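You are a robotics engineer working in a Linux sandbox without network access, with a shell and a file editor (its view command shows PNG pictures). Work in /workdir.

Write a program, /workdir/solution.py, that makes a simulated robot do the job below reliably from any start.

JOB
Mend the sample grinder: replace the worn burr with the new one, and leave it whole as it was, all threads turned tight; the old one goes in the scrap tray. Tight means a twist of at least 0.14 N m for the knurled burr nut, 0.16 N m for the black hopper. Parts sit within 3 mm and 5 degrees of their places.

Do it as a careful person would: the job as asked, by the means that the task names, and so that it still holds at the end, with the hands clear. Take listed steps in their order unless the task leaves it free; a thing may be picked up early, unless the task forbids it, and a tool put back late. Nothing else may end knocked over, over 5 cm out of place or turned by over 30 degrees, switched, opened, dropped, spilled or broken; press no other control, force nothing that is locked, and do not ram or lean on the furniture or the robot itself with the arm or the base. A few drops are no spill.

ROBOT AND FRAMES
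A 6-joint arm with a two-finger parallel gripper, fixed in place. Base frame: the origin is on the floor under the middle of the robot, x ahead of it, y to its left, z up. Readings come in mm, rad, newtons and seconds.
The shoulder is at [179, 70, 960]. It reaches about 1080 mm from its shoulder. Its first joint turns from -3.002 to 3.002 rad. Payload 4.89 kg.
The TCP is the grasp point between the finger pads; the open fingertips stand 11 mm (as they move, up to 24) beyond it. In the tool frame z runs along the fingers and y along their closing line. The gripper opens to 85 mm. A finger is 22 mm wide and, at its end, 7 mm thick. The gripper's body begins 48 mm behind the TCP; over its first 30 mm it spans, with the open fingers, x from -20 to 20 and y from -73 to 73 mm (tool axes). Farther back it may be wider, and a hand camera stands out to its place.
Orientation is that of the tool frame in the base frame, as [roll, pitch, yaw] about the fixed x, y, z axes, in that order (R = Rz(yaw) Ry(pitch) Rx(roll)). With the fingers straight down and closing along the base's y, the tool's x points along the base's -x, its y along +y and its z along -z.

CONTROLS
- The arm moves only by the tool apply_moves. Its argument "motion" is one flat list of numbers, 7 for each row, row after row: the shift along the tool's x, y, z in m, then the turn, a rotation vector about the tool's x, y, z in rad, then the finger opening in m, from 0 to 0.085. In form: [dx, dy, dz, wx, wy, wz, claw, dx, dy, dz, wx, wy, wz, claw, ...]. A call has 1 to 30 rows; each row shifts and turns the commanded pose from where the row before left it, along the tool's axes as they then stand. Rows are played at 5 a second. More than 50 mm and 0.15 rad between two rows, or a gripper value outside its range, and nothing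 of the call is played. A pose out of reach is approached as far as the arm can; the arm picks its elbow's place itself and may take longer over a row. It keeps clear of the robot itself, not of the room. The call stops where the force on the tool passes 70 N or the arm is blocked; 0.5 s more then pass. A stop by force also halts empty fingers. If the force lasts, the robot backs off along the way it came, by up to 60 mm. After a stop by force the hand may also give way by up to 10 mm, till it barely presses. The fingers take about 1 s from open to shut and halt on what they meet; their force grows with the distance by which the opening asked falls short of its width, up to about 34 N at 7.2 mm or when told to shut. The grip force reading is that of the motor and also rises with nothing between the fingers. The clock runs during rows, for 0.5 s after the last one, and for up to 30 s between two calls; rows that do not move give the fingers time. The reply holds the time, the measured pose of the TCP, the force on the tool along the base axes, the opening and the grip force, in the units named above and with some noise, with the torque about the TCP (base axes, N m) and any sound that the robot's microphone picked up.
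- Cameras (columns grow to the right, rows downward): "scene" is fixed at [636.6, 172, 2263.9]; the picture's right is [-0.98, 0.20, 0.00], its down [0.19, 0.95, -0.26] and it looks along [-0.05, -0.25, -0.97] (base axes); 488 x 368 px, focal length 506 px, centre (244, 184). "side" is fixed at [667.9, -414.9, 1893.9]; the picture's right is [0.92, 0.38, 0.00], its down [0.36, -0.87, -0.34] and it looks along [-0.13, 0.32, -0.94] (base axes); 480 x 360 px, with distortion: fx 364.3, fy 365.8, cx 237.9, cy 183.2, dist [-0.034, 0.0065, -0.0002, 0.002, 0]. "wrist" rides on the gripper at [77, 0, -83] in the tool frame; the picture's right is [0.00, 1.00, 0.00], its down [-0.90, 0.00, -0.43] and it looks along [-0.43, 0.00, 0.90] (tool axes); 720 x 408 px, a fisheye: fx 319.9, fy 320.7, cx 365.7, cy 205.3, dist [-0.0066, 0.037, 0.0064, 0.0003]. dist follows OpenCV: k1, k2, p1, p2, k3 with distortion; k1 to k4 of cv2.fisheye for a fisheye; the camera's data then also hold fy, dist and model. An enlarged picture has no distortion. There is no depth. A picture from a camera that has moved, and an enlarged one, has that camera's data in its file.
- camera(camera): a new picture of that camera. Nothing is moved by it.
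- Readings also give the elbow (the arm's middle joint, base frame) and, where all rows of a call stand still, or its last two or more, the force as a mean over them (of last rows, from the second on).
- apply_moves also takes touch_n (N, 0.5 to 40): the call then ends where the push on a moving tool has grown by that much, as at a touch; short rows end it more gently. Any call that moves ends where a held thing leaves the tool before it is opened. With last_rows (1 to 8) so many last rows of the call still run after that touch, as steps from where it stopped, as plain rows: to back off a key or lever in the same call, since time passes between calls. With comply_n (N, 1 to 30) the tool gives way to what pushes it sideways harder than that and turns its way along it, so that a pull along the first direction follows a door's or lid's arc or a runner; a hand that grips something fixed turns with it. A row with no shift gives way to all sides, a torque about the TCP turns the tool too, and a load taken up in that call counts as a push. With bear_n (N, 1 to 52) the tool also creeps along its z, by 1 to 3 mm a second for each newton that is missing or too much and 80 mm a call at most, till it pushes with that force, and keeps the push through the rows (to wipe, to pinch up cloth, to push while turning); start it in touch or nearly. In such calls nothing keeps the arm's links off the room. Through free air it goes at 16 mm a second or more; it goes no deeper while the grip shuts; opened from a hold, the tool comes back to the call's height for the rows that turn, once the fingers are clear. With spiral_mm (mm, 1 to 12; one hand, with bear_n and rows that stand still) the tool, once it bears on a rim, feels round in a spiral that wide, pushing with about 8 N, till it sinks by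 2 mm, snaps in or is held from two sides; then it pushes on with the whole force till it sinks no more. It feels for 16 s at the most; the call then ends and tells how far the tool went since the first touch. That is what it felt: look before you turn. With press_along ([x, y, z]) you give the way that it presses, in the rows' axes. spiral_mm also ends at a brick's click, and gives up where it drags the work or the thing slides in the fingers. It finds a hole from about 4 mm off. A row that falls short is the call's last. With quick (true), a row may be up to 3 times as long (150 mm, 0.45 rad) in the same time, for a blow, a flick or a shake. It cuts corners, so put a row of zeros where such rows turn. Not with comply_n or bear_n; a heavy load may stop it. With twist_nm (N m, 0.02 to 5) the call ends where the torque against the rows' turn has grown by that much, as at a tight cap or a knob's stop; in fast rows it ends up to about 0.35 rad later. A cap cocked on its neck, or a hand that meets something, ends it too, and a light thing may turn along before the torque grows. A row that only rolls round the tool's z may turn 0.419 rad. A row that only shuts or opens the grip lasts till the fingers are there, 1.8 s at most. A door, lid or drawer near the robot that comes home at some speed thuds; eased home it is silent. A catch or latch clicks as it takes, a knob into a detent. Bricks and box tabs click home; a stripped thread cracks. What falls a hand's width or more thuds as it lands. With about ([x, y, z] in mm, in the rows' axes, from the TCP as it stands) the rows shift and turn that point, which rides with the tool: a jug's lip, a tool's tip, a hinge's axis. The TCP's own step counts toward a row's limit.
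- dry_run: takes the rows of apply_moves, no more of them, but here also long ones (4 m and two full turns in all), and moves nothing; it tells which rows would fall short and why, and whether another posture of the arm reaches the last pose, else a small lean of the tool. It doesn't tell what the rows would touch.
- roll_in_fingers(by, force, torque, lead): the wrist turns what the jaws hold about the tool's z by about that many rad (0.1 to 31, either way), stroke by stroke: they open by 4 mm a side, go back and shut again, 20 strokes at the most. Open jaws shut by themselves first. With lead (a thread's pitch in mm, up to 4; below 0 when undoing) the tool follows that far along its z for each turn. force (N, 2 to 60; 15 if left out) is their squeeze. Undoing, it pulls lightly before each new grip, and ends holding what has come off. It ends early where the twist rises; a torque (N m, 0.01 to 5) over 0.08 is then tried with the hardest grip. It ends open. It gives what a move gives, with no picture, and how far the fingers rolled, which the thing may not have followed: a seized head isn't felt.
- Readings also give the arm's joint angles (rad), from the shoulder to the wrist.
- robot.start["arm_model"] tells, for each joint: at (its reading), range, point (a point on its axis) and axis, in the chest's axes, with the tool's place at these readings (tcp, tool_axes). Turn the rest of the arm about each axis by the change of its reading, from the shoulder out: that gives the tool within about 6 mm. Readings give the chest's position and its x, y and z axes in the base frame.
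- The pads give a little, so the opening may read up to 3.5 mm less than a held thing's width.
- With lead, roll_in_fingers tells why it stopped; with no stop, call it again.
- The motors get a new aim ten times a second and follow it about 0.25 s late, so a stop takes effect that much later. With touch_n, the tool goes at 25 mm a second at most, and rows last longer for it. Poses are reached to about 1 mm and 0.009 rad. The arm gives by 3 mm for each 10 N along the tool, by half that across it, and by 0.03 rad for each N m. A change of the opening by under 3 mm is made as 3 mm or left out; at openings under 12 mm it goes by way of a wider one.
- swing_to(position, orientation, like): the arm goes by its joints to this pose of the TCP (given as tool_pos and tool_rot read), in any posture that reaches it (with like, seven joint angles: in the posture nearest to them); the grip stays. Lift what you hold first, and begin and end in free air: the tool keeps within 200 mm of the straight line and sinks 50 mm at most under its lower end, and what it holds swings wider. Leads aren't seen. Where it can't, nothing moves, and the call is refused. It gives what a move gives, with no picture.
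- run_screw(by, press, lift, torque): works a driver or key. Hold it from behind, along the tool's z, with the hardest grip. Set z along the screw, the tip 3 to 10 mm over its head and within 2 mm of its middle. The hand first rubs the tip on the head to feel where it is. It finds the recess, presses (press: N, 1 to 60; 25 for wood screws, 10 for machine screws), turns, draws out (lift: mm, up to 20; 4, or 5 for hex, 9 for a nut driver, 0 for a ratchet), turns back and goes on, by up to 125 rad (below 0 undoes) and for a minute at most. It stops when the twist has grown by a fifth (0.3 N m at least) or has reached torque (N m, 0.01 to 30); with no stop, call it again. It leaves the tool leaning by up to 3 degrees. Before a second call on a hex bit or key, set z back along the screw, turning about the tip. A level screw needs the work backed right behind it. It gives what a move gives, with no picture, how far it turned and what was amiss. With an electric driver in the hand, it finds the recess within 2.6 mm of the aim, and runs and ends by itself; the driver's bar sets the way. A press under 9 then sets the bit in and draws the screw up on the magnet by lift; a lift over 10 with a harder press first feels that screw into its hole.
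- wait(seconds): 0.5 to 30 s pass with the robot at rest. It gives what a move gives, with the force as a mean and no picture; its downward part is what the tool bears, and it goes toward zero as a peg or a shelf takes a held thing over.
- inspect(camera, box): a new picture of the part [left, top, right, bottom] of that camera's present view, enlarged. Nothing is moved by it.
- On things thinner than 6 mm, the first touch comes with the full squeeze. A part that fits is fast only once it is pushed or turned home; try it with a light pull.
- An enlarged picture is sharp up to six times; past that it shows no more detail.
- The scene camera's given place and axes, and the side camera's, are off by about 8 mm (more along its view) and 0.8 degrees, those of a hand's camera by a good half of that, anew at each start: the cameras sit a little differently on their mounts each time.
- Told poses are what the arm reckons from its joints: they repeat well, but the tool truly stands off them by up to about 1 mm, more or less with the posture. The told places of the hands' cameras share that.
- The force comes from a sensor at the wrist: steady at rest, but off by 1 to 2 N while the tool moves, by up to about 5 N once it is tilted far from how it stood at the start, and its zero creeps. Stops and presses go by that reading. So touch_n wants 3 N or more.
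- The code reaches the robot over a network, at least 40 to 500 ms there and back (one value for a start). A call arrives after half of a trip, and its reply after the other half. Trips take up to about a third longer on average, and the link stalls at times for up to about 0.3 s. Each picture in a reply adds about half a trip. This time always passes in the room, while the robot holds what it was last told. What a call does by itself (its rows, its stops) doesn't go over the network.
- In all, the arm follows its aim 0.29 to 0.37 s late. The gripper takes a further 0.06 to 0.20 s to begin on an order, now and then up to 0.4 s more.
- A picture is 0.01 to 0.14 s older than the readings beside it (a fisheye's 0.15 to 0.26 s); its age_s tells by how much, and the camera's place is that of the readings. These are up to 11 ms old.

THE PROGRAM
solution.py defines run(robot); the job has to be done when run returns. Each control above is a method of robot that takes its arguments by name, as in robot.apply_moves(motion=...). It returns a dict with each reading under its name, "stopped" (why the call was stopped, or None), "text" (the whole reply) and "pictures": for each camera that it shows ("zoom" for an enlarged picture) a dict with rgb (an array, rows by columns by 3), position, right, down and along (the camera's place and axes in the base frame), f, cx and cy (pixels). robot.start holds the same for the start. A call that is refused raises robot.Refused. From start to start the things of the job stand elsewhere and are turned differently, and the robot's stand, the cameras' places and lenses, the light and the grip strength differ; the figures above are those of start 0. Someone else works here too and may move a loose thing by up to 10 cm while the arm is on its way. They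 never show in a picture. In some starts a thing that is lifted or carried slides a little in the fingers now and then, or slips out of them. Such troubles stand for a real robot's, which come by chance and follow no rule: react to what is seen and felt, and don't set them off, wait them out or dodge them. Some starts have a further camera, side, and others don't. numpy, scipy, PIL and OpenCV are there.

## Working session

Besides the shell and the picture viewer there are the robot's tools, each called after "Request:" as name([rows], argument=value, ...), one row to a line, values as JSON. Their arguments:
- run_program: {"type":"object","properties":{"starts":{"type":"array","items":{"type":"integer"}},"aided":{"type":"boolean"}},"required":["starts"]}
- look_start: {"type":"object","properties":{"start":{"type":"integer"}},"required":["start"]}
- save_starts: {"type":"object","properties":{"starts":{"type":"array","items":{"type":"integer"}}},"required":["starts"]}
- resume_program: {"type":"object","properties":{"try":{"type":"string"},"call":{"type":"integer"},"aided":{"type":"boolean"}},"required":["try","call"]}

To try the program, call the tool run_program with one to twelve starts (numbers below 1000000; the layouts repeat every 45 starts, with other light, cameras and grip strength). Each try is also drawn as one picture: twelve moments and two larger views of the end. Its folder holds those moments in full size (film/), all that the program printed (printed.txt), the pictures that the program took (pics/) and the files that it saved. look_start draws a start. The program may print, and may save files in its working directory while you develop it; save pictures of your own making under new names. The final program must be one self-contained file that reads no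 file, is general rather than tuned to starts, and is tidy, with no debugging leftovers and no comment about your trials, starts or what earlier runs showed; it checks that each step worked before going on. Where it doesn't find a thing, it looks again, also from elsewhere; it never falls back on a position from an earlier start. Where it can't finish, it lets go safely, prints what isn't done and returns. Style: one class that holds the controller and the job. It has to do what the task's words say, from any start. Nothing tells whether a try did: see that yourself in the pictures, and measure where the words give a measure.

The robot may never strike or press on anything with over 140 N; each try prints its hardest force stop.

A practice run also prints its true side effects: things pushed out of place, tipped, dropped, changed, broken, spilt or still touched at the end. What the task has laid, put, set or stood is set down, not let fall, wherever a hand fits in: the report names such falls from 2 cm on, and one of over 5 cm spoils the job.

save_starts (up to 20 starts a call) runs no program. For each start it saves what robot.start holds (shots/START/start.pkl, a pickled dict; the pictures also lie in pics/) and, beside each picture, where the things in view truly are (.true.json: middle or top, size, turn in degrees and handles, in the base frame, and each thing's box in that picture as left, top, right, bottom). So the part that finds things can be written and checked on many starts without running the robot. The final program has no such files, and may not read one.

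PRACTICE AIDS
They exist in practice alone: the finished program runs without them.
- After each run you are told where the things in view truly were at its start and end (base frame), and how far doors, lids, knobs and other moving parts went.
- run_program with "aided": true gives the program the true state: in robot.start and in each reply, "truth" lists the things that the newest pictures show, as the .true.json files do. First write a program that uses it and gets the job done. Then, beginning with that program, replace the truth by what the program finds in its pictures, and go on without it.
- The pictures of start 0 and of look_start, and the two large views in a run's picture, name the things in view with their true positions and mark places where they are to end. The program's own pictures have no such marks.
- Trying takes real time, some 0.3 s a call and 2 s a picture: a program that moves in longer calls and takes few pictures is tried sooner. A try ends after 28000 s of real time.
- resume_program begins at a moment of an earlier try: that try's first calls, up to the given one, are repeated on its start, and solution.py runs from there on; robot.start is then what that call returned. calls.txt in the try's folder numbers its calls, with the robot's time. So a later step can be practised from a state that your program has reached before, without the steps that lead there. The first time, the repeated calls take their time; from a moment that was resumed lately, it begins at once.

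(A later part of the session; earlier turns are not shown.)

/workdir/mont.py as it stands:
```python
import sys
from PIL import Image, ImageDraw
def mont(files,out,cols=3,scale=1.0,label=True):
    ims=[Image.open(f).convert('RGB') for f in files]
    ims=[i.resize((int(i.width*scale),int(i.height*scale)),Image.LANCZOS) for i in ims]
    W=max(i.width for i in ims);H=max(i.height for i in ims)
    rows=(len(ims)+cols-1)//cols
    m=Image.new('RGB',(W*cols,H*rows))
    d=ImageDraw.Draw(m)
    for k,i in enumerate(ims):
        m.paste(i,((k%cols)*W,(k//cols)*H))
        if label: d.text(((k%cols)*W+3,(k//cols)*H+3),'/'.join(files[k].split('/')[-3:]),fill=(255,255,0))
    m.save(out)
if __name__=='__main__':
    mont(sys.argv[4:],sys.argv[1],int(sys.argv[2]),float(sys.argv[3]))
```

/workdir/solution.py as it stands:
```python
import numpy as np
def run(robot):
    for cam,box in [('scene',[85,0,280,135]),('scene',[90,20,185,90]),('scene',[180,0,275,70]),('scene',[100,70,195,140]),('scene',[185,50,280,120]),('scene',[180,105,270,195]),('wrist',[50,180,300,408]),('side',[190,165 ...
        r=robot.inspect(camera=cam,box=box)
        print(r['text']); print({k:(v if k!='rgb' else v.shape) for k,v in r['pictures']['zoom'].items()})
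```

View /workdir/m.png

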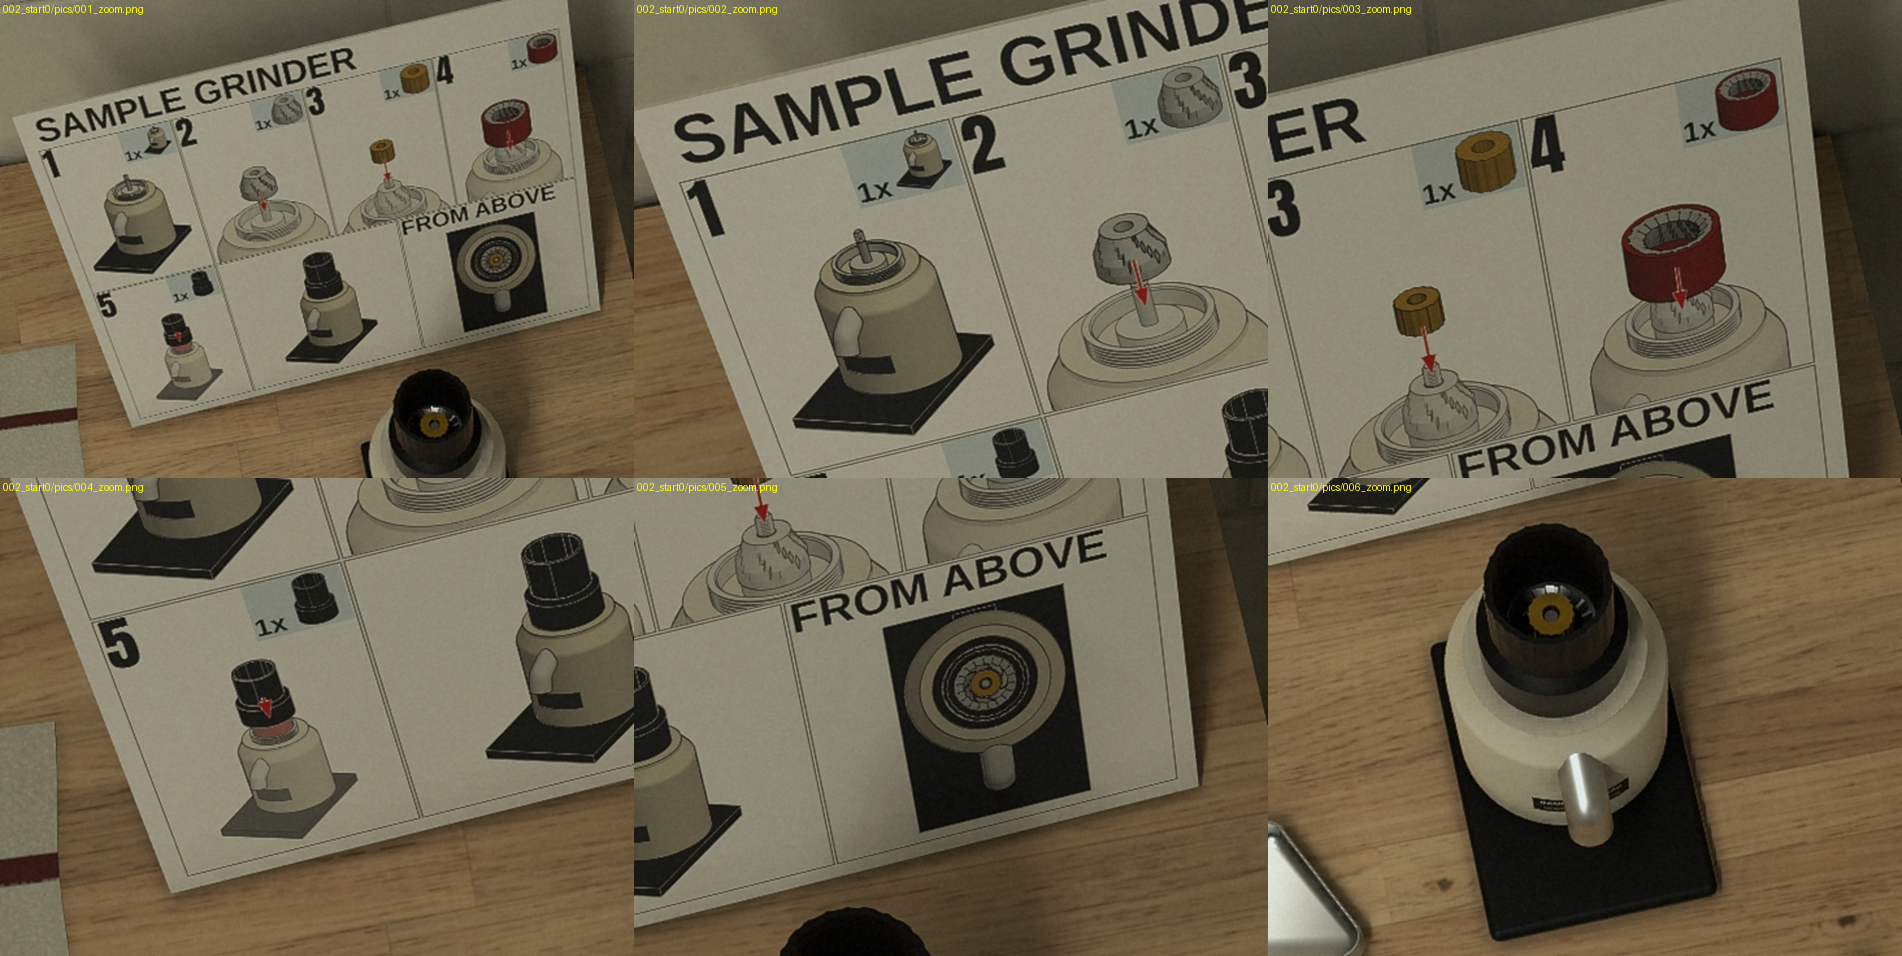

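```bash
cd /workdir; python3 mont.py m.png 4 1.0 $(for i in 12 13 14 15 16 17 18 19; do echo shots/$i/pics/000_scene.png; done); python3 mont.py m2.png 4 0.66 $(for i in $(seq 0 19); do echo shots/$i/pics/000_wrist.png; done)
```

```text
(no output)
```

View /workdir/m.png

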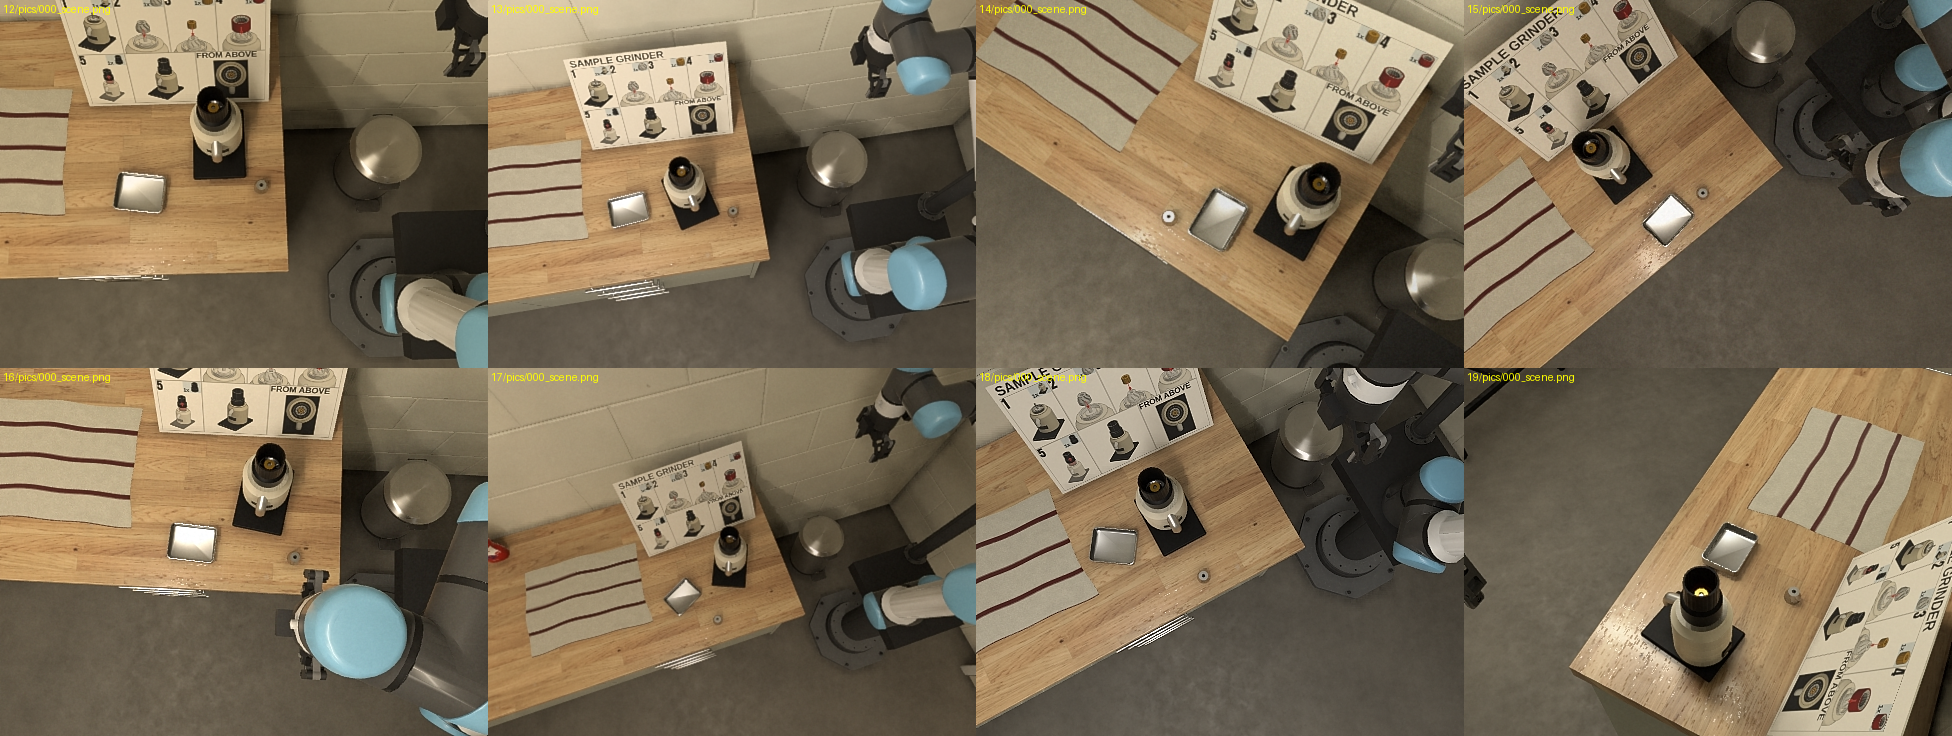

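View /workdir/m2.png

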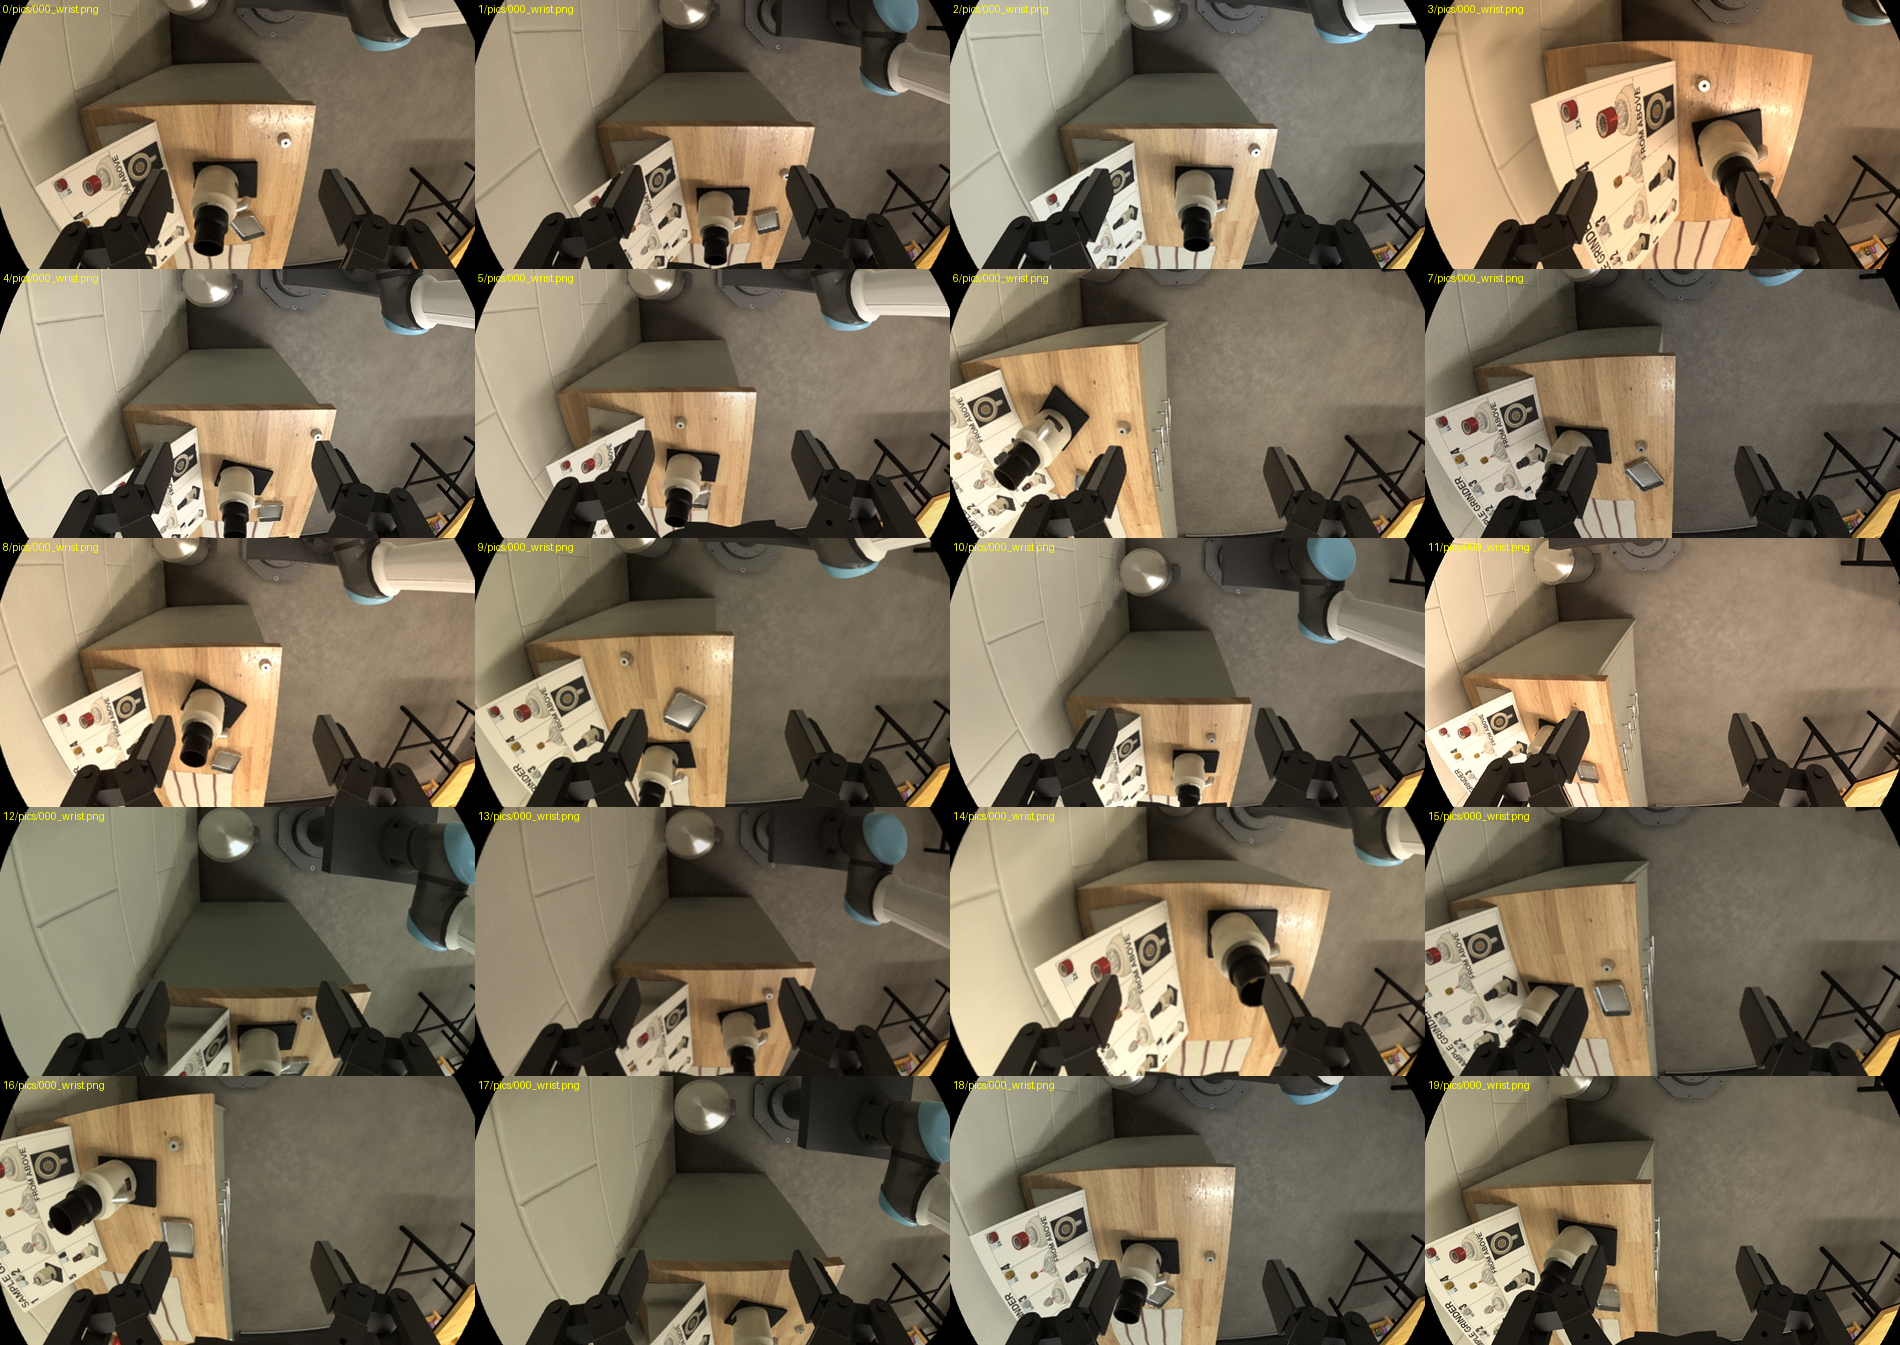

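```bash
mkdir -p /workdir/dev; cd /workdir; cat > dev/lib.py <<'E'
import numpy as np, cv2
from scipy.spatial.transform import Rotation as Rot

def down(yaw):
    """Tool straight down; yaw 0: camera on the side of the robot."""
    return Rot.from_euler('xyz',[np.pi,0,np.pi+yaw]).as_matrix()

class Dev:
    def __init__(s,robot):
        s.r=robot; s.last=robot.start; s.claw=min(85.,robot.start['opening']); s.truth={}
        s.note(robot.start)
    def note(s,rep):
        if 'tool_pos' in rep:
            s.last=rep
        for t in rep.get('truth',[]) or []:
            s.truth[t['name']]=t
        return rep
    @property
    def p(s): return np.array(s.last['tool_pos'],float)
    @property
    def R(s): return Rot.from_euler('xyz',s.last['tool_rot']).as_matrix()
    @property
    def yaw(s):
        x=-s.R[:,0]; return np.arctan2(x[1],x[0])
    def show(s,tag=''):
        l=s.last
        print(f"[{tag}] t={l['t']} p={l['tool_pos']} yaw={s.yaw:.3f} rp={l['tool_rot'][:2]} F={l['contact_force']} T={l['ft_torque']} op={l['opening']} gf={l['grip_force']} q7={l['joint angles'][6]} stop={l['stopped']}")
        extra=[x for x in l['text'].split('\n') if x.split(':')[0] not in ('t','tool_pos','tool_rot','contact_force','ft_torque','opening','grip_force','joint angles','elbow','chest position','chest axes')]
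        if extra: print('      ',' | '.join(extra))
    def rows(s,p,R,claw=None,step=40.,turn=0.14,n=None):
        if claw is not None: s.claw=claw
        p0,R0=s.p,s.R
        rv=Rot.from_matrix(R0.T@R).as_rotvec()
        d=np.asarray(p,float)-p0
        if n is None: n=max(1,int(np.ceil(np.linalg.norm(d)/step)),int(np.ceil(np.linalg.norm(rv)/turn)))
        out=[]
        for i in range(n):
            Ri=R0@Rot.from_rotvec(rv*i/n).as_matrix()
            out.append([*(Ri.T@d/n/1000),*(rv/n),s.claw/1000])
        return out
    def play(s,rows,**kw):
        for i in range(0,len(rows),30):
            s.note(s.r.apply_moves(motion=[float(x) for r in rows[i:i+30] for x in r],**kw))
            if s.last['stopped']: break
        return s.last
    def still(s,n=1): return [[0,0,0,0,0,0,s.claw/1000]]*n
    def go(s,p,yaw=None,R=None,claw=None,step=40.,settle=1,**kw):
        if R is None: R=down(s.yaw if yaw is None else yaw)
        rows=s.rows(p,R,claw,step)
        return s.play(rows+s.still(settle),**kw)
    def grip(s,w,n=2):
        s.claw=w; return s.play(s.still(n))
    def pic(s,cam='wrist'):
        r=s.r.camera(camera=cam); s.note(r); return r['pictures'][cam]
    def proj(s,c,P):
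        P=np.atleast_2d(P)-c['position']
        x,y,z=P@c['right'],P@c['down'],P@c['along']
        if c.get('model')=='fisheye':
            r=np.hypot(x,y)+1e-9; th=np.arctan2(r,z); k=c['dist']
            td=th*(1+k[0]*th**2+k[1]*th**4+k[2]*th**6+k[3]*th**8)
            return np.c_[c['cx']+c['f']*td*x/r,c['cy']+c['fy']*td*y/r]
        return np.c_[c['cx']+c['f']*x/z,c['cy']+c.get('fy',c['f'])*y/z]
    def zoom(s,P,half=60,cam='wrist'):
        c=s.last.get('pictures',{}).get(cam) or s.pic(cam)
        u,v=s.proj(c,P)[0]
        H,W=c['rgb'].shape[:2]
        box=[int(max(0,u-half)),int(max(0,v-half)),int(min(W,u+half)),int(min(H,v+half))]
        r=s.r.inspect(camera=cam,box=box)
        return r['pictures']['zoom']
    def T(s,name):
        t=s.truth[name]; return np.array(t.get('centre') or t.get('top'),float)
E
cat > build.sh <<'E'
#!/bin/bash
cd /workdir; cat dev/lib.py "$1" > solution.py
E
chmod +x build.sh
cat > dev/e1.py <<'E'
def run(robot):
    d=Dev(robot); print(robot.start.keys())
    H=d.T('black hopper'); B=d.T('new burr')
    d.go([H[0],H[1],1250],0); d.show('above'); print(d.last.keys(), d.last.get('pictures',{}).keys())
    d.go([H[0],H[1],1190],0); d.show('above')
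    d.zoom([H[0],H[1],1110],90)
    d.go([H[0]+77,H[1],1170],0); d.show('camera above')
    d.zoom([H[0],H[1],1090],80)
    d.go([H[0]+77,H[1],1220],0); d.show('camera above')
    d.go([B[0],B[1],1220],0); d.show('burr')
    d.go([B[0],B[1],970],0); d.show('burr')
    d.zoom(B,60)
    d.go([B[0]+50,B[1],970],0); d.show('burr')
    d.zoom(B,60)
E
./build.sh dev/e1.py
```

```text
(no output)
```

Request:
run_program(starts=[0], aided=true)

```text
start 0: the program ran to its end; ended at 16 s after 15 calls; force stops 0; side effects: none; picture: runs/003_start0/film.png
truly, at the start (base frame, mm): sample grinder middle [604.0, -240.0, 999.0], turned -179.0 degrees; new burr middle [485.0, -97.0, 922.0], turned -167.0 degrees; red cutting ring middle [605.0, -262.0, 1061.0], turned -179.0 degrees; knurled burr nut middle [605.0, -262.0, 1084.0], turned -179.0 degrees; black hopper middle [605.0, -262.0, 1088.0], turned -179.0 degrees; worn burr middle [605.0, -262.0, 1065.0], turned -179.0 degrees; scrap top [790.0, -180.0, 914.0], turned -153.0 degrees
truly, at the end (base frame, mm): sample grinder middle [604.0, -240.0, 999.0], turned -179.0 degrees; new burr middle [485.0, -97.0, 922.0], turned -167.0 degrees; red cutting ring middle [605.0, -262.0, 1061.0], turned -179.0 degrees; knurled burr nut middle [605.0, -262.0, 1084.0], turned -179.0 degrees; black hopper middle [605.0, -262.0, 1088.0], turned -179.0 degrees; worn burr middle [605.0, -262.0, 1065.0], turned -179.0 degrees; scrap top [790.0, -180.0, 914.0], turned -153.0 degrees; scrap tray middle [790.0, -180.0, 921.0], turned -153.0 degrees; grinder leaflet middle [652.0, -485.0, 1043.0], turned -176.0 degrees; top sink unit drawer middle [846.0, -272.0, 777.0], slid to 0.0 (shut 0.0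, open 475.0)
truly, parts that move: top sink unit drawer slides from 0 (shut) to 475 (open) mm: 0 at the start, 0 to 0 on the way, 0 at the end
dict_keys(['stopped', 'text', 't', 'tool_pos', 'tool_rot', 'contact_force', 'ft_torque', 'opening', 'grip_force', 'joint angles', 'elbow', 'chest position', 'chest axes', 'truth', 'pictures', 'arm_model'])
[above] t=2.5 p=[605.6, -262.2, 1249.5] yaw=-0.002 rp=[3.14, 0.002] F=[0.0, -0.3, 0.1] T=[0.03, 0.02, -0.01] op=85.3 gf=0.1 q7=-0.67 stop=None
       joints allow a turn about the tool's z of: [3.665, -2.269]
dict_keys(['stopped', 'text', 't', 'tool_pos', 'tool_rot', 'contact_force', 'ft_torque', 'opening', 'grip_force', 'joint angles', 'elbow', "joints allow a turn about the tool's z of", 'chest position', 'chest axes', 'truth', 'pictures']) dict_keys([])
[above] t=4.0 p=[603.9, -262.1, 1190.4] yaw=-0.002 rp=[3.14, 0.0] F=[0.4, -0.1, 0.3] T=[0.01, 0.06, 0.0] op=85.3 gf=0.1 q7=-0.67 stop=None
       joints allow a turn about the tool's z of: [3.665, -2.269]
[camera above] t=6.2 p=[682.4, -261.5, 1169.8] yaw=-0.002 rp=[3.14, 0.0] F=[-0.1, -0.1, 0.2] T=[0.01, -0.03, -0.01] op=85.3 gf=0.1 q7=-0.595 stop=None
       joints allow a turn about the tool's z of: [3.665, -2.443]
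[camera above] t=8.2 p=[681.8, -261.6, 1219.5] yaw=0.008 rp=[-3.135, -0.002] F=[-0.1, -0.3, -0.3] T=[0.03, -0.03, 0.0] op=85.3 gf=0.1 q7=-0.602 stop=None
       joints allow a turn about the tool's z of: [3.665, -2.443]
[burr] t=10.6 p=[485.9, -97.1, 1220.8] yaw=-0.002 rp=[3.141, -0.001] F=[0.7, -0.8, -0.6] T=[0.11, 0.09, 0.0] op=85.3 gf=0.0 q7=-0.534 stop=None
       joints allow a turn about the tool's z of: [3.491, -2.443]
[burr] t=13.1 p=[485.2, -96.1, 970.8] yaw=-0.002 rp=[3.14, -0.003] F=[-0.2, -0.4, 0.0] T=[0.05, -0.03, 0.01] op=85.3 gf=0.2 q7=-0.534 stop=None
       joints allow a turn about the tool's z of: [3.491, -2.443]
[burr] t=15.1 p=[534.8, -97.4, 969.7] yaw=-0.002 rp=[-3.14, 0.005] F=[-0.2, -0.3, 0.0] T=[0.04, -0.03, 0.01] op=85.3 gf=0.1 q7=-0.482 stop=None
       joints allow a turn about the tool's z of: [3.491, -2.443]
```

```bash
cd /workdir; ls runs/003_start0/pics/*.png; python3 mont.py m.png 4 0.68 $(ls runs/003_start0/pics/*.png | tail -8)
```

```text
runs/003_start0/pics/000_scene.png
runs/003_start0/pics/000_side.png
runs/003_start0/pics/000_wrist.png
runs/003_start0/pics/003_wrist.png
runs/003_start0/pics/004_zoom.png
runs/003_start0/pics/007_wrist.png
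runs/003_start0/pics/008_zoom.png
runs/003_start0/pics/013_wrist.png
runs/003_start0/pics/014_zoom.png
runs/003_start0/pics/016_wrist.png
runs/003_start0/pics/017_zoom.png
```

View /workdir/m.png

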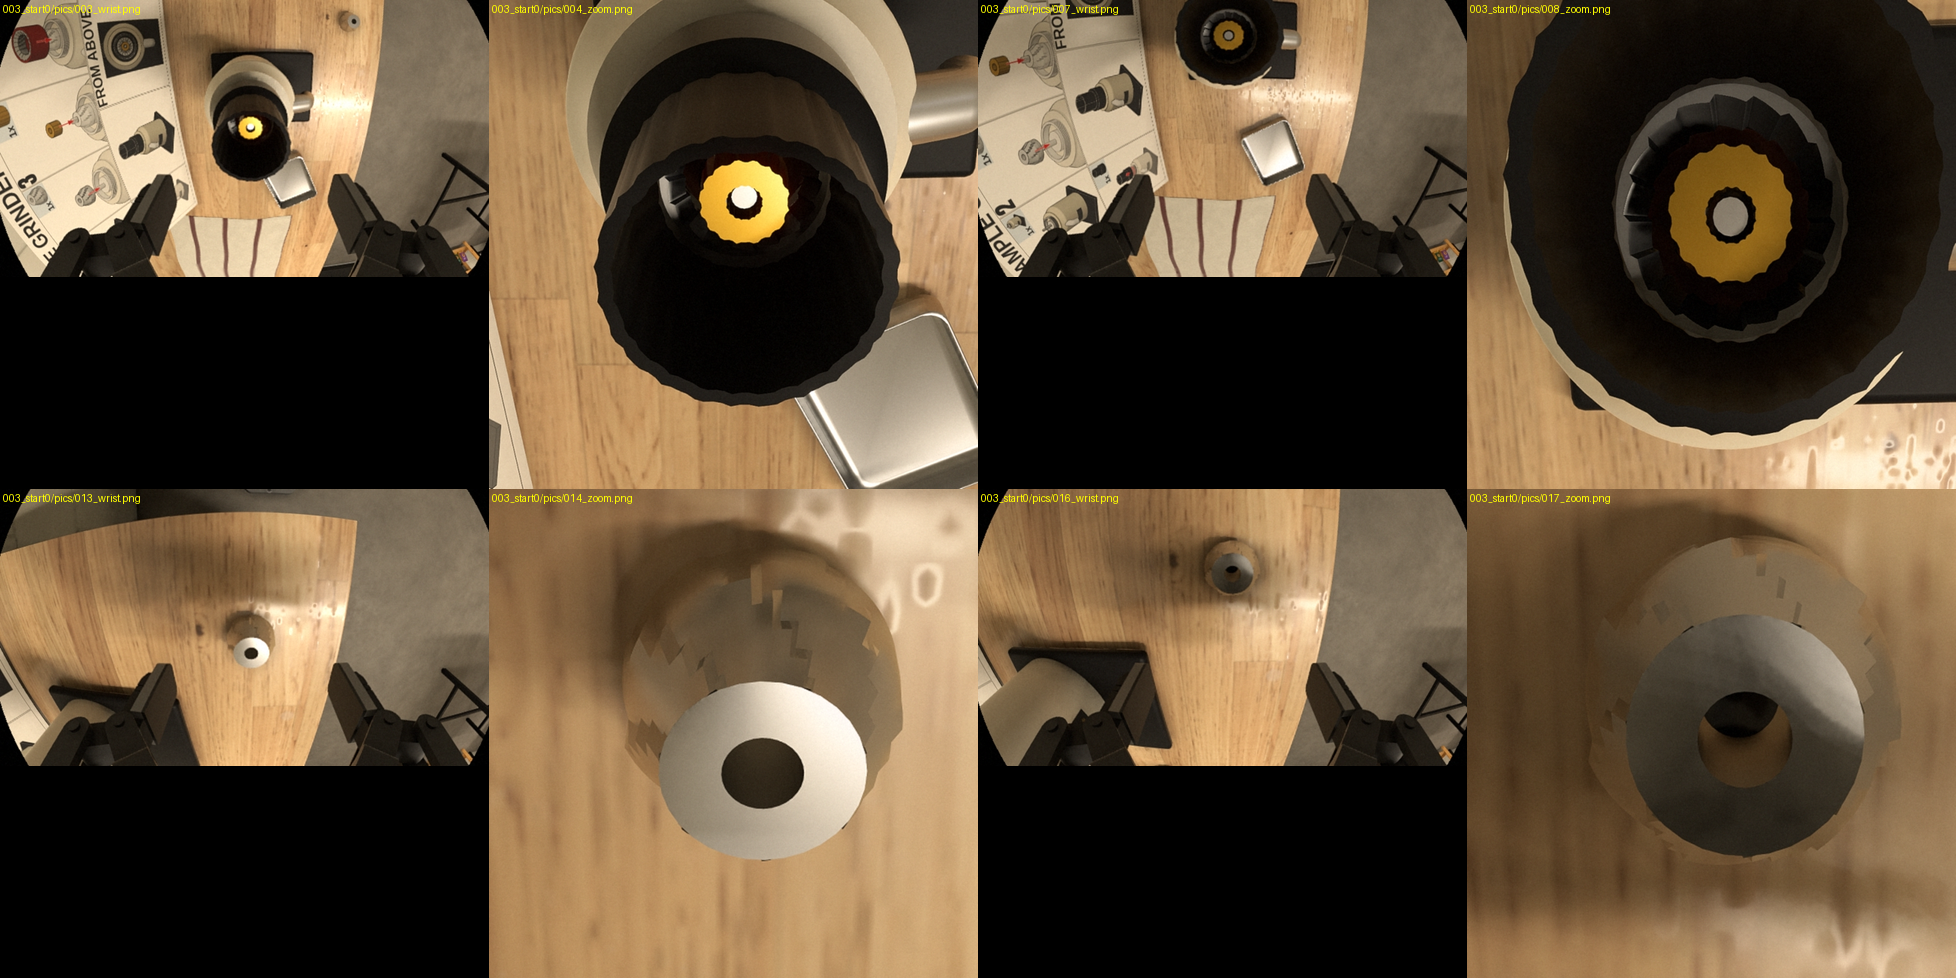

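```bash
cd /workdir; cat > dev/e2.py <<'E'
def run(robot):
    d=Dev(robot)
    H=d.T('black hopper'); B=d.T('new burr')
    d.go([H[0],H[1],1250],0); d.show('above')
    for i in range(3):
        d.play(d.still(1)); d.show('still')
    for i in range(4):
        d.play([[0.0003,0,0,0,0,0,.085]]); d.show('x-0.3')
    for i in range(4):
        d.play([[0,0.001,0,0,0,0,.085]]); d.show('y+1')
    for i in range(4):
        d.go([H[0],H[1],1250],0); d.show('correct')
    for i in range(3):
        d.go([H[0],H[1],1170],0); d.show('correct')
    d.go([H[0],H[1],1113],0); d.show('at grip')
    d.go([H[0],H[1],1113],0); d.show('at grip')
    d.pic()
    d.grip(50,4); d.show('gripped')
    d.pic()
    d.note(robot.roll_in_fingers(by=-3,force=25,torque=1.0,lead=-2)); d.show('roll')
    d.pic(); print(d.truth['black hopper'])
    d.note(robot.roll_in_fingers(by=-25,force=25,torque=1.0,lead=-2)); d.show('roll')
    d.pic(); print(d.truth['black hopper'])
E
./build.sh dev/e2.py; sed -i "s/'chest position','chest axes')\]/'chest position','chest axes',\"joints allow a turn about the tool's z of\")]/" dev/lib.py; ./build.sh dev/e2.py
```

```text
(no output)
```

Request:
run_program(starts=[0], aided=true)

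```text
start 0: the program ran to its end; ended at 124 s after 28 calls; force stops 0; side effects: none; picture: runs/004_start0/film.png
truly, at the start (base frame, mm): sample grinder middle [604.0, -240.0, 999.0], turned -179.0 degrees; new burr middle [485.0, -97.0, 922.0], turned -167.0 degrees; red cutting ring middle [605.0, -262.0, 1061.0], turned -179.0 degrees; knurled burr nut middle [605.0, -262.0, 1084.0], turned -179.0 degrees; black hopper middle [605.0, -262.0, 1088.0], turned -179.0 degrees; worn burr middle [605.0, -262.0, 1065.0], turned -179.0 degrees; scrap top [790.0, -180.0, 914.0], turned -153.0 degrees
truly, at the end (base frame, mm): sample grinder middle [596.0, -241.0, 999.0], turned -162.0 degrees; new burr middle [485.0, -97.0, 922.0], turned -167.0 degrees; red cutting ring middle [603.0, -262.0, 1061.0], turned -163.0 degrees; knurled burr nut middle [603.0, -262.0, 1084.0], turned -162.0 degrees; black hopper middle [603.0, -262.0, 1093.0], turned -109.0 degrees; worn burr middle [603.0, -262.0, 1065.0], turned -162.0 degrees; scrap top [790.0, -180.0, 914.0], turned -153.0 degrees; grinder leaflet middle [652.0, -485.0, 1043.0], turned -176.0 degrees; scrap tray middle [790.0, -180.0, 921.0], turned -153.0 degrees; top sink unit drawer middle [846.0, -272.0, 777.0], slid to 0.0 (shut 0.0, open 475.0)
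truly, parts that move: top sink unit drawer slides from 0 (shut) to 475 (open) mm: 0 at the start, 0 to 0 on the way, 0 at the end
.3 gf=0.1 q7=-0.668 stop=None
[y+1] t=13.7 p=[604.1, -258.7, 1249.6] yaw=-0.002 rp=[3.14, 0.0] F=[0.6, -0.4, 0.2] T=[0.05, 0.06, 0.0] op=85.3 gf=0.0 q7=-0.667 stop=None
[correct] t=14.9 p=[604.7, -261.4, 1249.7] yaw=-0.002 rp=[3.14, 0.0] F=[-0.3, -0.1, -0.1] T=[0.0, -0.05, 0.01] op=85.3 gf=0.0 q7=-0.668 stop=None
[correct] t=16.1 p=[604.6, -262.2, 1251.0] yaw=-0.002 rp=[3.14, 0.0] F=[-0.2, -0.4, -0.5] T=[0.06, -0.03, 0.0] op=85.3 gf=0.1 q7=-0.67 stop=None
[correct] t=17.3 p=[605.7, -262.2, 1250.0] yaw=0.007 rp=[-3.135, -0.002] F=[0.1, -0.7, 0.1] T=[0.09, 0.01, 0.0] op=85.3 gf=0.1 q7=-0.675 stop=None
[correct] t=18.5 p=[604.7, -262.4, 1250.1] yaw=-0.002 rp=[3.14, 0.0] F=[0.6, 0.2, 0.0] T=[-0.02, 0.07, 0.0] op=85.3 gf=0.1 q7=-0.67 stop=None
[correct] t=20.2 p=[604.9, -261.5, 1169.5] yaw=-0.002 rp=[3.14, 0.0] F=[0.3, -0.4, -0.3] T=[0.06, 0.04, 0.01] op=85.3 gf=0.0 q7=-0.668 stop=None
[correct] t=21.4 p=[605.0, -261.5, 1169.5] yaw=-0.002 rp=[3.14, 0.0] F=[0.3, -0.4, -0.1] T=[0.04, 0.04, 0.01] op=85.3 gf=0.1 q7=-0.668 stop=None
[correct] t=22.6 p=[604.8, -262.8, 1170.5] yaw=-0.002 rp=[3.14, 0.0] F=[0.4, -0.7, 0.3] T=[0.08, 0.06, 0.0] op=85.3 gf=0.1 q7=-0.67 stop=None
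[at grip] t=24.0 p=[605.2, -261.8, 1112.7] yaw=0.006 rp=[-3.138, 0.001] F=[0.5, -0.1, 0.6] T=[0.02, 0.07, 0.0] op=85.3 gf=0.0 q7=-0.675 stop=None
[at grip] t=25.2 p=[605.0, -261.7, 1113.7] yaw=-0.004 rp=[-3.138, 0.004] F=[1.2, 0.0, 0.2] T=[-0.01, 0.16, 0.0] op=85.3 gf=0.1 q7=-0.667 stop=None
[gripped] t=27.9 p=[604.9, -262.3, 1113.1] yaw=-0.004 rp=[-3.136, 0.004] F=[0.0, -1.0, 0.3] T=[0.12, 0.0, 0.01] op=58.0 gf=33.5 q7=-0.667 stop=None
       mean force: [0.46, -1.15, 0.29]
[roll] t=51.5 p=[604.9, -262.3, 1114.5] yaw=0.911 rp=[-3.131, 0.0] F=[0.1, -0.8, -0.1] T=[0.12, 0.01, 0.0] op=72.0 gf=0.1 q7=-1.581 stop=None
       mean force: [0.1, -0.75, -0.01] | fingers rolled: -3.002 | strokes: 3
{'name': 'black hopper', 'centre': [605.0, -262.0, 1089.0], 'size': [71.0, 71.0, 85.0], 'yaw': -6.0, 'tilt': 0, 'foot_top_z': [1047.0, 1132.0]}
[roll] t=123.9 p=[605.7, -263.3, 1119.8] yaw=-0.561 rp=[3.14, 0.01] F=[0.3, -0.6, 0.4] T=[0.08, 0.02, 0.0] op=71.5 gf=0.1 q7=-0.115 stop=the twist at the wrist rose to the torque asked for
       mean force: [0.19, -0.79, 0.28] | fingers rolled: -12.025 | strokes: 6 | stopped: the twist at the wrist rose to the torque asked for
{'name': 'black hopper', 'centre': [603.0, -262.0, 1093.0], 'size': [71.0, 71.0, 85.0], 'yaw': -109.0, 'tilt': 0, 'foot_top_z': [1050.0, 1135.0]}
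```

```bash
cd /workdir; head -16 runs/004_start0/printed.txt | cut -c1-150; python3 mont.py m.png 2 1 $(ls runs/004_start0/pics/*.png | tail -4)
```

```text
[above] t=2.5 p=[605.6, -262.2, 1249.5] yaw=-0.002 rp=[3.14, 0.002] F=[0.0, -0.3, 0.1] T=[0.03, 0.02, -0.01] op=85.3 gf=0.1 q7=-0.67 stop=None
[still] t=3.6 p=[605.6, -262.3, 1249.4] yaw=-0.002 rp=[3.14, 0.0] F=[0.4, -0.3, -0.2] T=[0.04, 0.05, 0.0] op=85.3 gf=0.1 q7=-0.67 stop=None
       mean force: [0.41, -0.4, -0.26]
[still] t=4.6 p=[605.6, -262.3, 1249.4] yaw=-0.002 rp=[3.14, 0.0] F=[0.4, -0.4, -0.4] T=[0.05, 0.05, 0.0] op=85.3 gf=0.1 q7=-0.668 stop=None
       mean force: [0.42, -0.4, -0.27]
[still] t=5.6 p=[605.6, -262.3, 1249.5] yaw=-0.002 rp=[3.14, 0.0] F=[0.4, -0.4, -0.2] T=[0.05, 0.04, 0.0] op=85.3 gf=0.0 q7=-0.67 stop=None
       mean force: [0.4, -0.41, -0.28]
[x-0.3] t=6.6 p=[604.4, -262.0, 1249.7] yaw=-0.002 rp=[3.14, 0.0] F=[0.8, -0.6, -0.1] T=[0.08, 0.1, 0.0] op=85.3 gf=0.1 q7=-0.67 stop=None
[x-0.3] t=7.6 p=[604.4, -262.0, 1249.6] yaw=-0.002 rp=[3.14, 0.0] F=[0.5, -0.7, -0.1] T=[0.11, 0.08, 0.0] op=85.3 gf=0.1 q7=-0.67 stop=None
[x-0.3] t=8.6 p=[604.4, -262.0, 1249.6] yaw=-0.002 rp=[3.14, 0.0] F=[0.8, -0.7, -0.2] T=[0.09, 0.11, 0.0] op=85.3 gf=0.0 q7=-0.67 stop=None
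[x-0.3] t=9.6 p=[604.4, -262.0, 1249.6] yaw=-0.002 rp=[3.14, 0.0] F=[0.6, -0.7, -0.1] T=[0.09, 0.09, 0.0] op=85.3 gf=0.0 q7=-0.67 stop=None
[y+1] t=10.6 p=[603.3, -261.8, 1249.5] yaw=-0.002 rp=[3.14, 0.0] F=[0.2, -0.6, -0.5] T=[0.08, 0.02, 0.0] op=85.3 gf=0.1 q7=-0.67 stop=None
[y+1] t=11.7 p=[603.7, -260.8, 1249.5] yaw=-0.002 rp=[3.14, 0.0] F=[0.5, -0.5, -0.3] T=[0.08, 0.07, -0.01] op=85.3 gf=0.0 q7=-0.67 stop=None
[y+1] t=12.7 p=[604.0, -259.8, 1249.7] yaw=-0.002 rp=[3.14, 0.0] F=[0.7, -1.0, -0.5] T=[0.13, 0.09, 0.0] op=85.3 gf=0.1 q7=-0.668 stop=None
[y+1] t=13.7 p=[604.1, -258.7, 1249.6] yaw=-0.002 rp=[3.14, 0.0] F=[0.6, -0.4, 0.2] T=[0.05, 0.06, 0.0] op=85.3 gf=0.0 q7=-0.667 stop=None
[correct] t=14.9 p=[604.7, -261.4, 1249.7] yaw=-0.002 rp=[3.14, 0.0] F=[-0.3, -0.1, -0.1] T=[0.0, -0.05, 0.01] op=85.3 gf=0.0 q7=-0.668 stop=None
```

View /workdir/m.png

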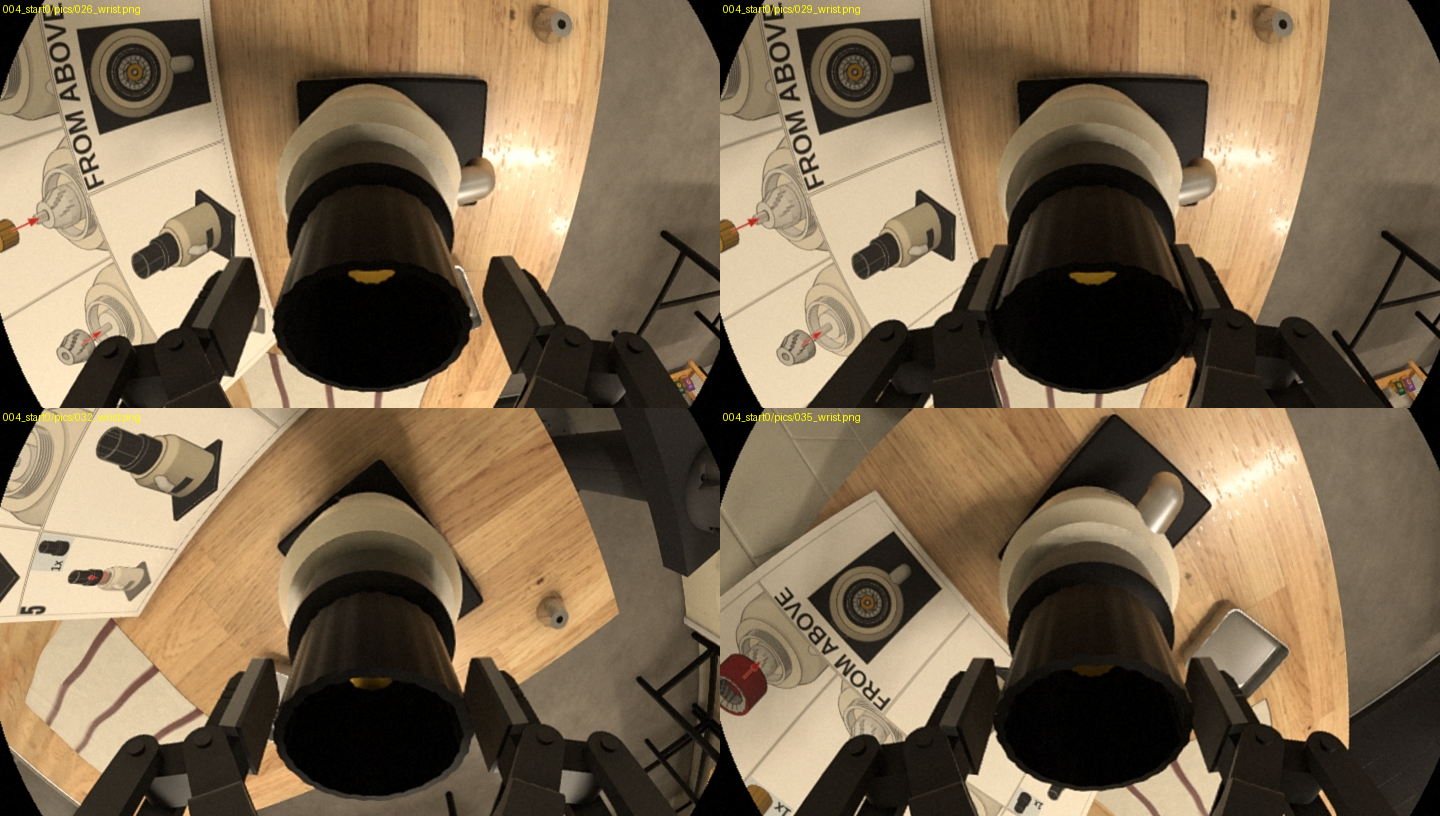

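View /workdir/runs/004_start0/film.png

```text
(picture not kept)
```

```bash
cd /workdir; python3 - <<'E'
s=open('dev/lib.py').read()
s=s.replace("s.note(robot.start)\n","s.note(robot.start); s.sync()\n    def sync(s):\n        s.cp=s.p; s.cR=s.R\n")
s=s.replace("p0,R0=s.p,s.R","p0,R0=s.cp,s.cR")
s=s.replace("""            if s.last['stopped']: break
""","""            for r in rows[i:i+30]:
                s.cp=s.cp+s.cR@np.array(r[:3])*1000; s.cR=s.cR@Rot.from_rotvec(r[3:6]).as_matrix()
            if s.last['stopped']: s.sync(); break
""")
s=s.replace("""        print(f"[{tag}] t={l['t']} p={l['tool_pos']} yaw={s.yaw:.3f} rp={l['tool_rot'][:2]} F={l['contact_force']} T={l['ft_torque']} op={l['opening']} gf={l['grip_force']} q7={l['joint angles'][6]} stop={l['stopped']}")""",
"""        f=lambda v:','.join(str(x) for x in v)
        print(f"[{tag}] t={l['t']} p={f(l['tool_pos'])} e={f(np.round(s.p-s.cp,1))} yaw={s.yaw:.2f} z={f(np.round(s.R[:2,2]*1000).astype(int))} F={f(l['contact_force'])} T={f(l['ft_torque'])} op={l['opening']} gf={l['grip_force']}"+(f" STOP={l['stopped']}" if l['stopped'] else ''))""")
s=s.replace("'chest position','chest axes',","'chest position','chest axes','mean force','stopped',")
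s+="""    def tr(s,*names):
        s.pic()
        for n in names:
            t=s.truth[n]; print('      TRUE',n,t['centre'],t['yaw'],t['tilt'],t['foot_top_z'])
    def turn(s,a,lead=0.,step=0.3,settle=0,**kw):
        n=int(np.ceil(abs(a)/step))
        return s.play([[0,0,lead*a/n/2/np.pi/1000,0,0,a/n,s.claw/1000]]*n+s.still(settle),**kw)
"""
open('dev/lib.py','w').write(s)
E
cat > dev/e3.py <<'E'
def run(robot):
    d=Dev(robot)
    H=d.T('black hopper'); B=d.T('new burr')
    d.go([H[0],H[1],1250],0); d.go([H[0],H[1],1170],-2.5); d.show('above')
    d.go([H[0],H[1],1113],-2.5); d.show('at grip')
    for k in range(5):
        d.grip(50,4); d.show('gripped')
        for i in range(8):
            d.turn(-0.5,2.,step=0.1 if k==0 and i==0 else .25,twist_nm=0.45); d.show('turn')
            if d.last['stopped']: d.tr('black hopper','sample grinder'); return
        d.tr('black hopper','sample grinder')
        d.grip(75,2); d.turn(4.,0,0.4,1); d.show('back')
E
./build.sh dev/e3.py
```

```text
(no output)
```

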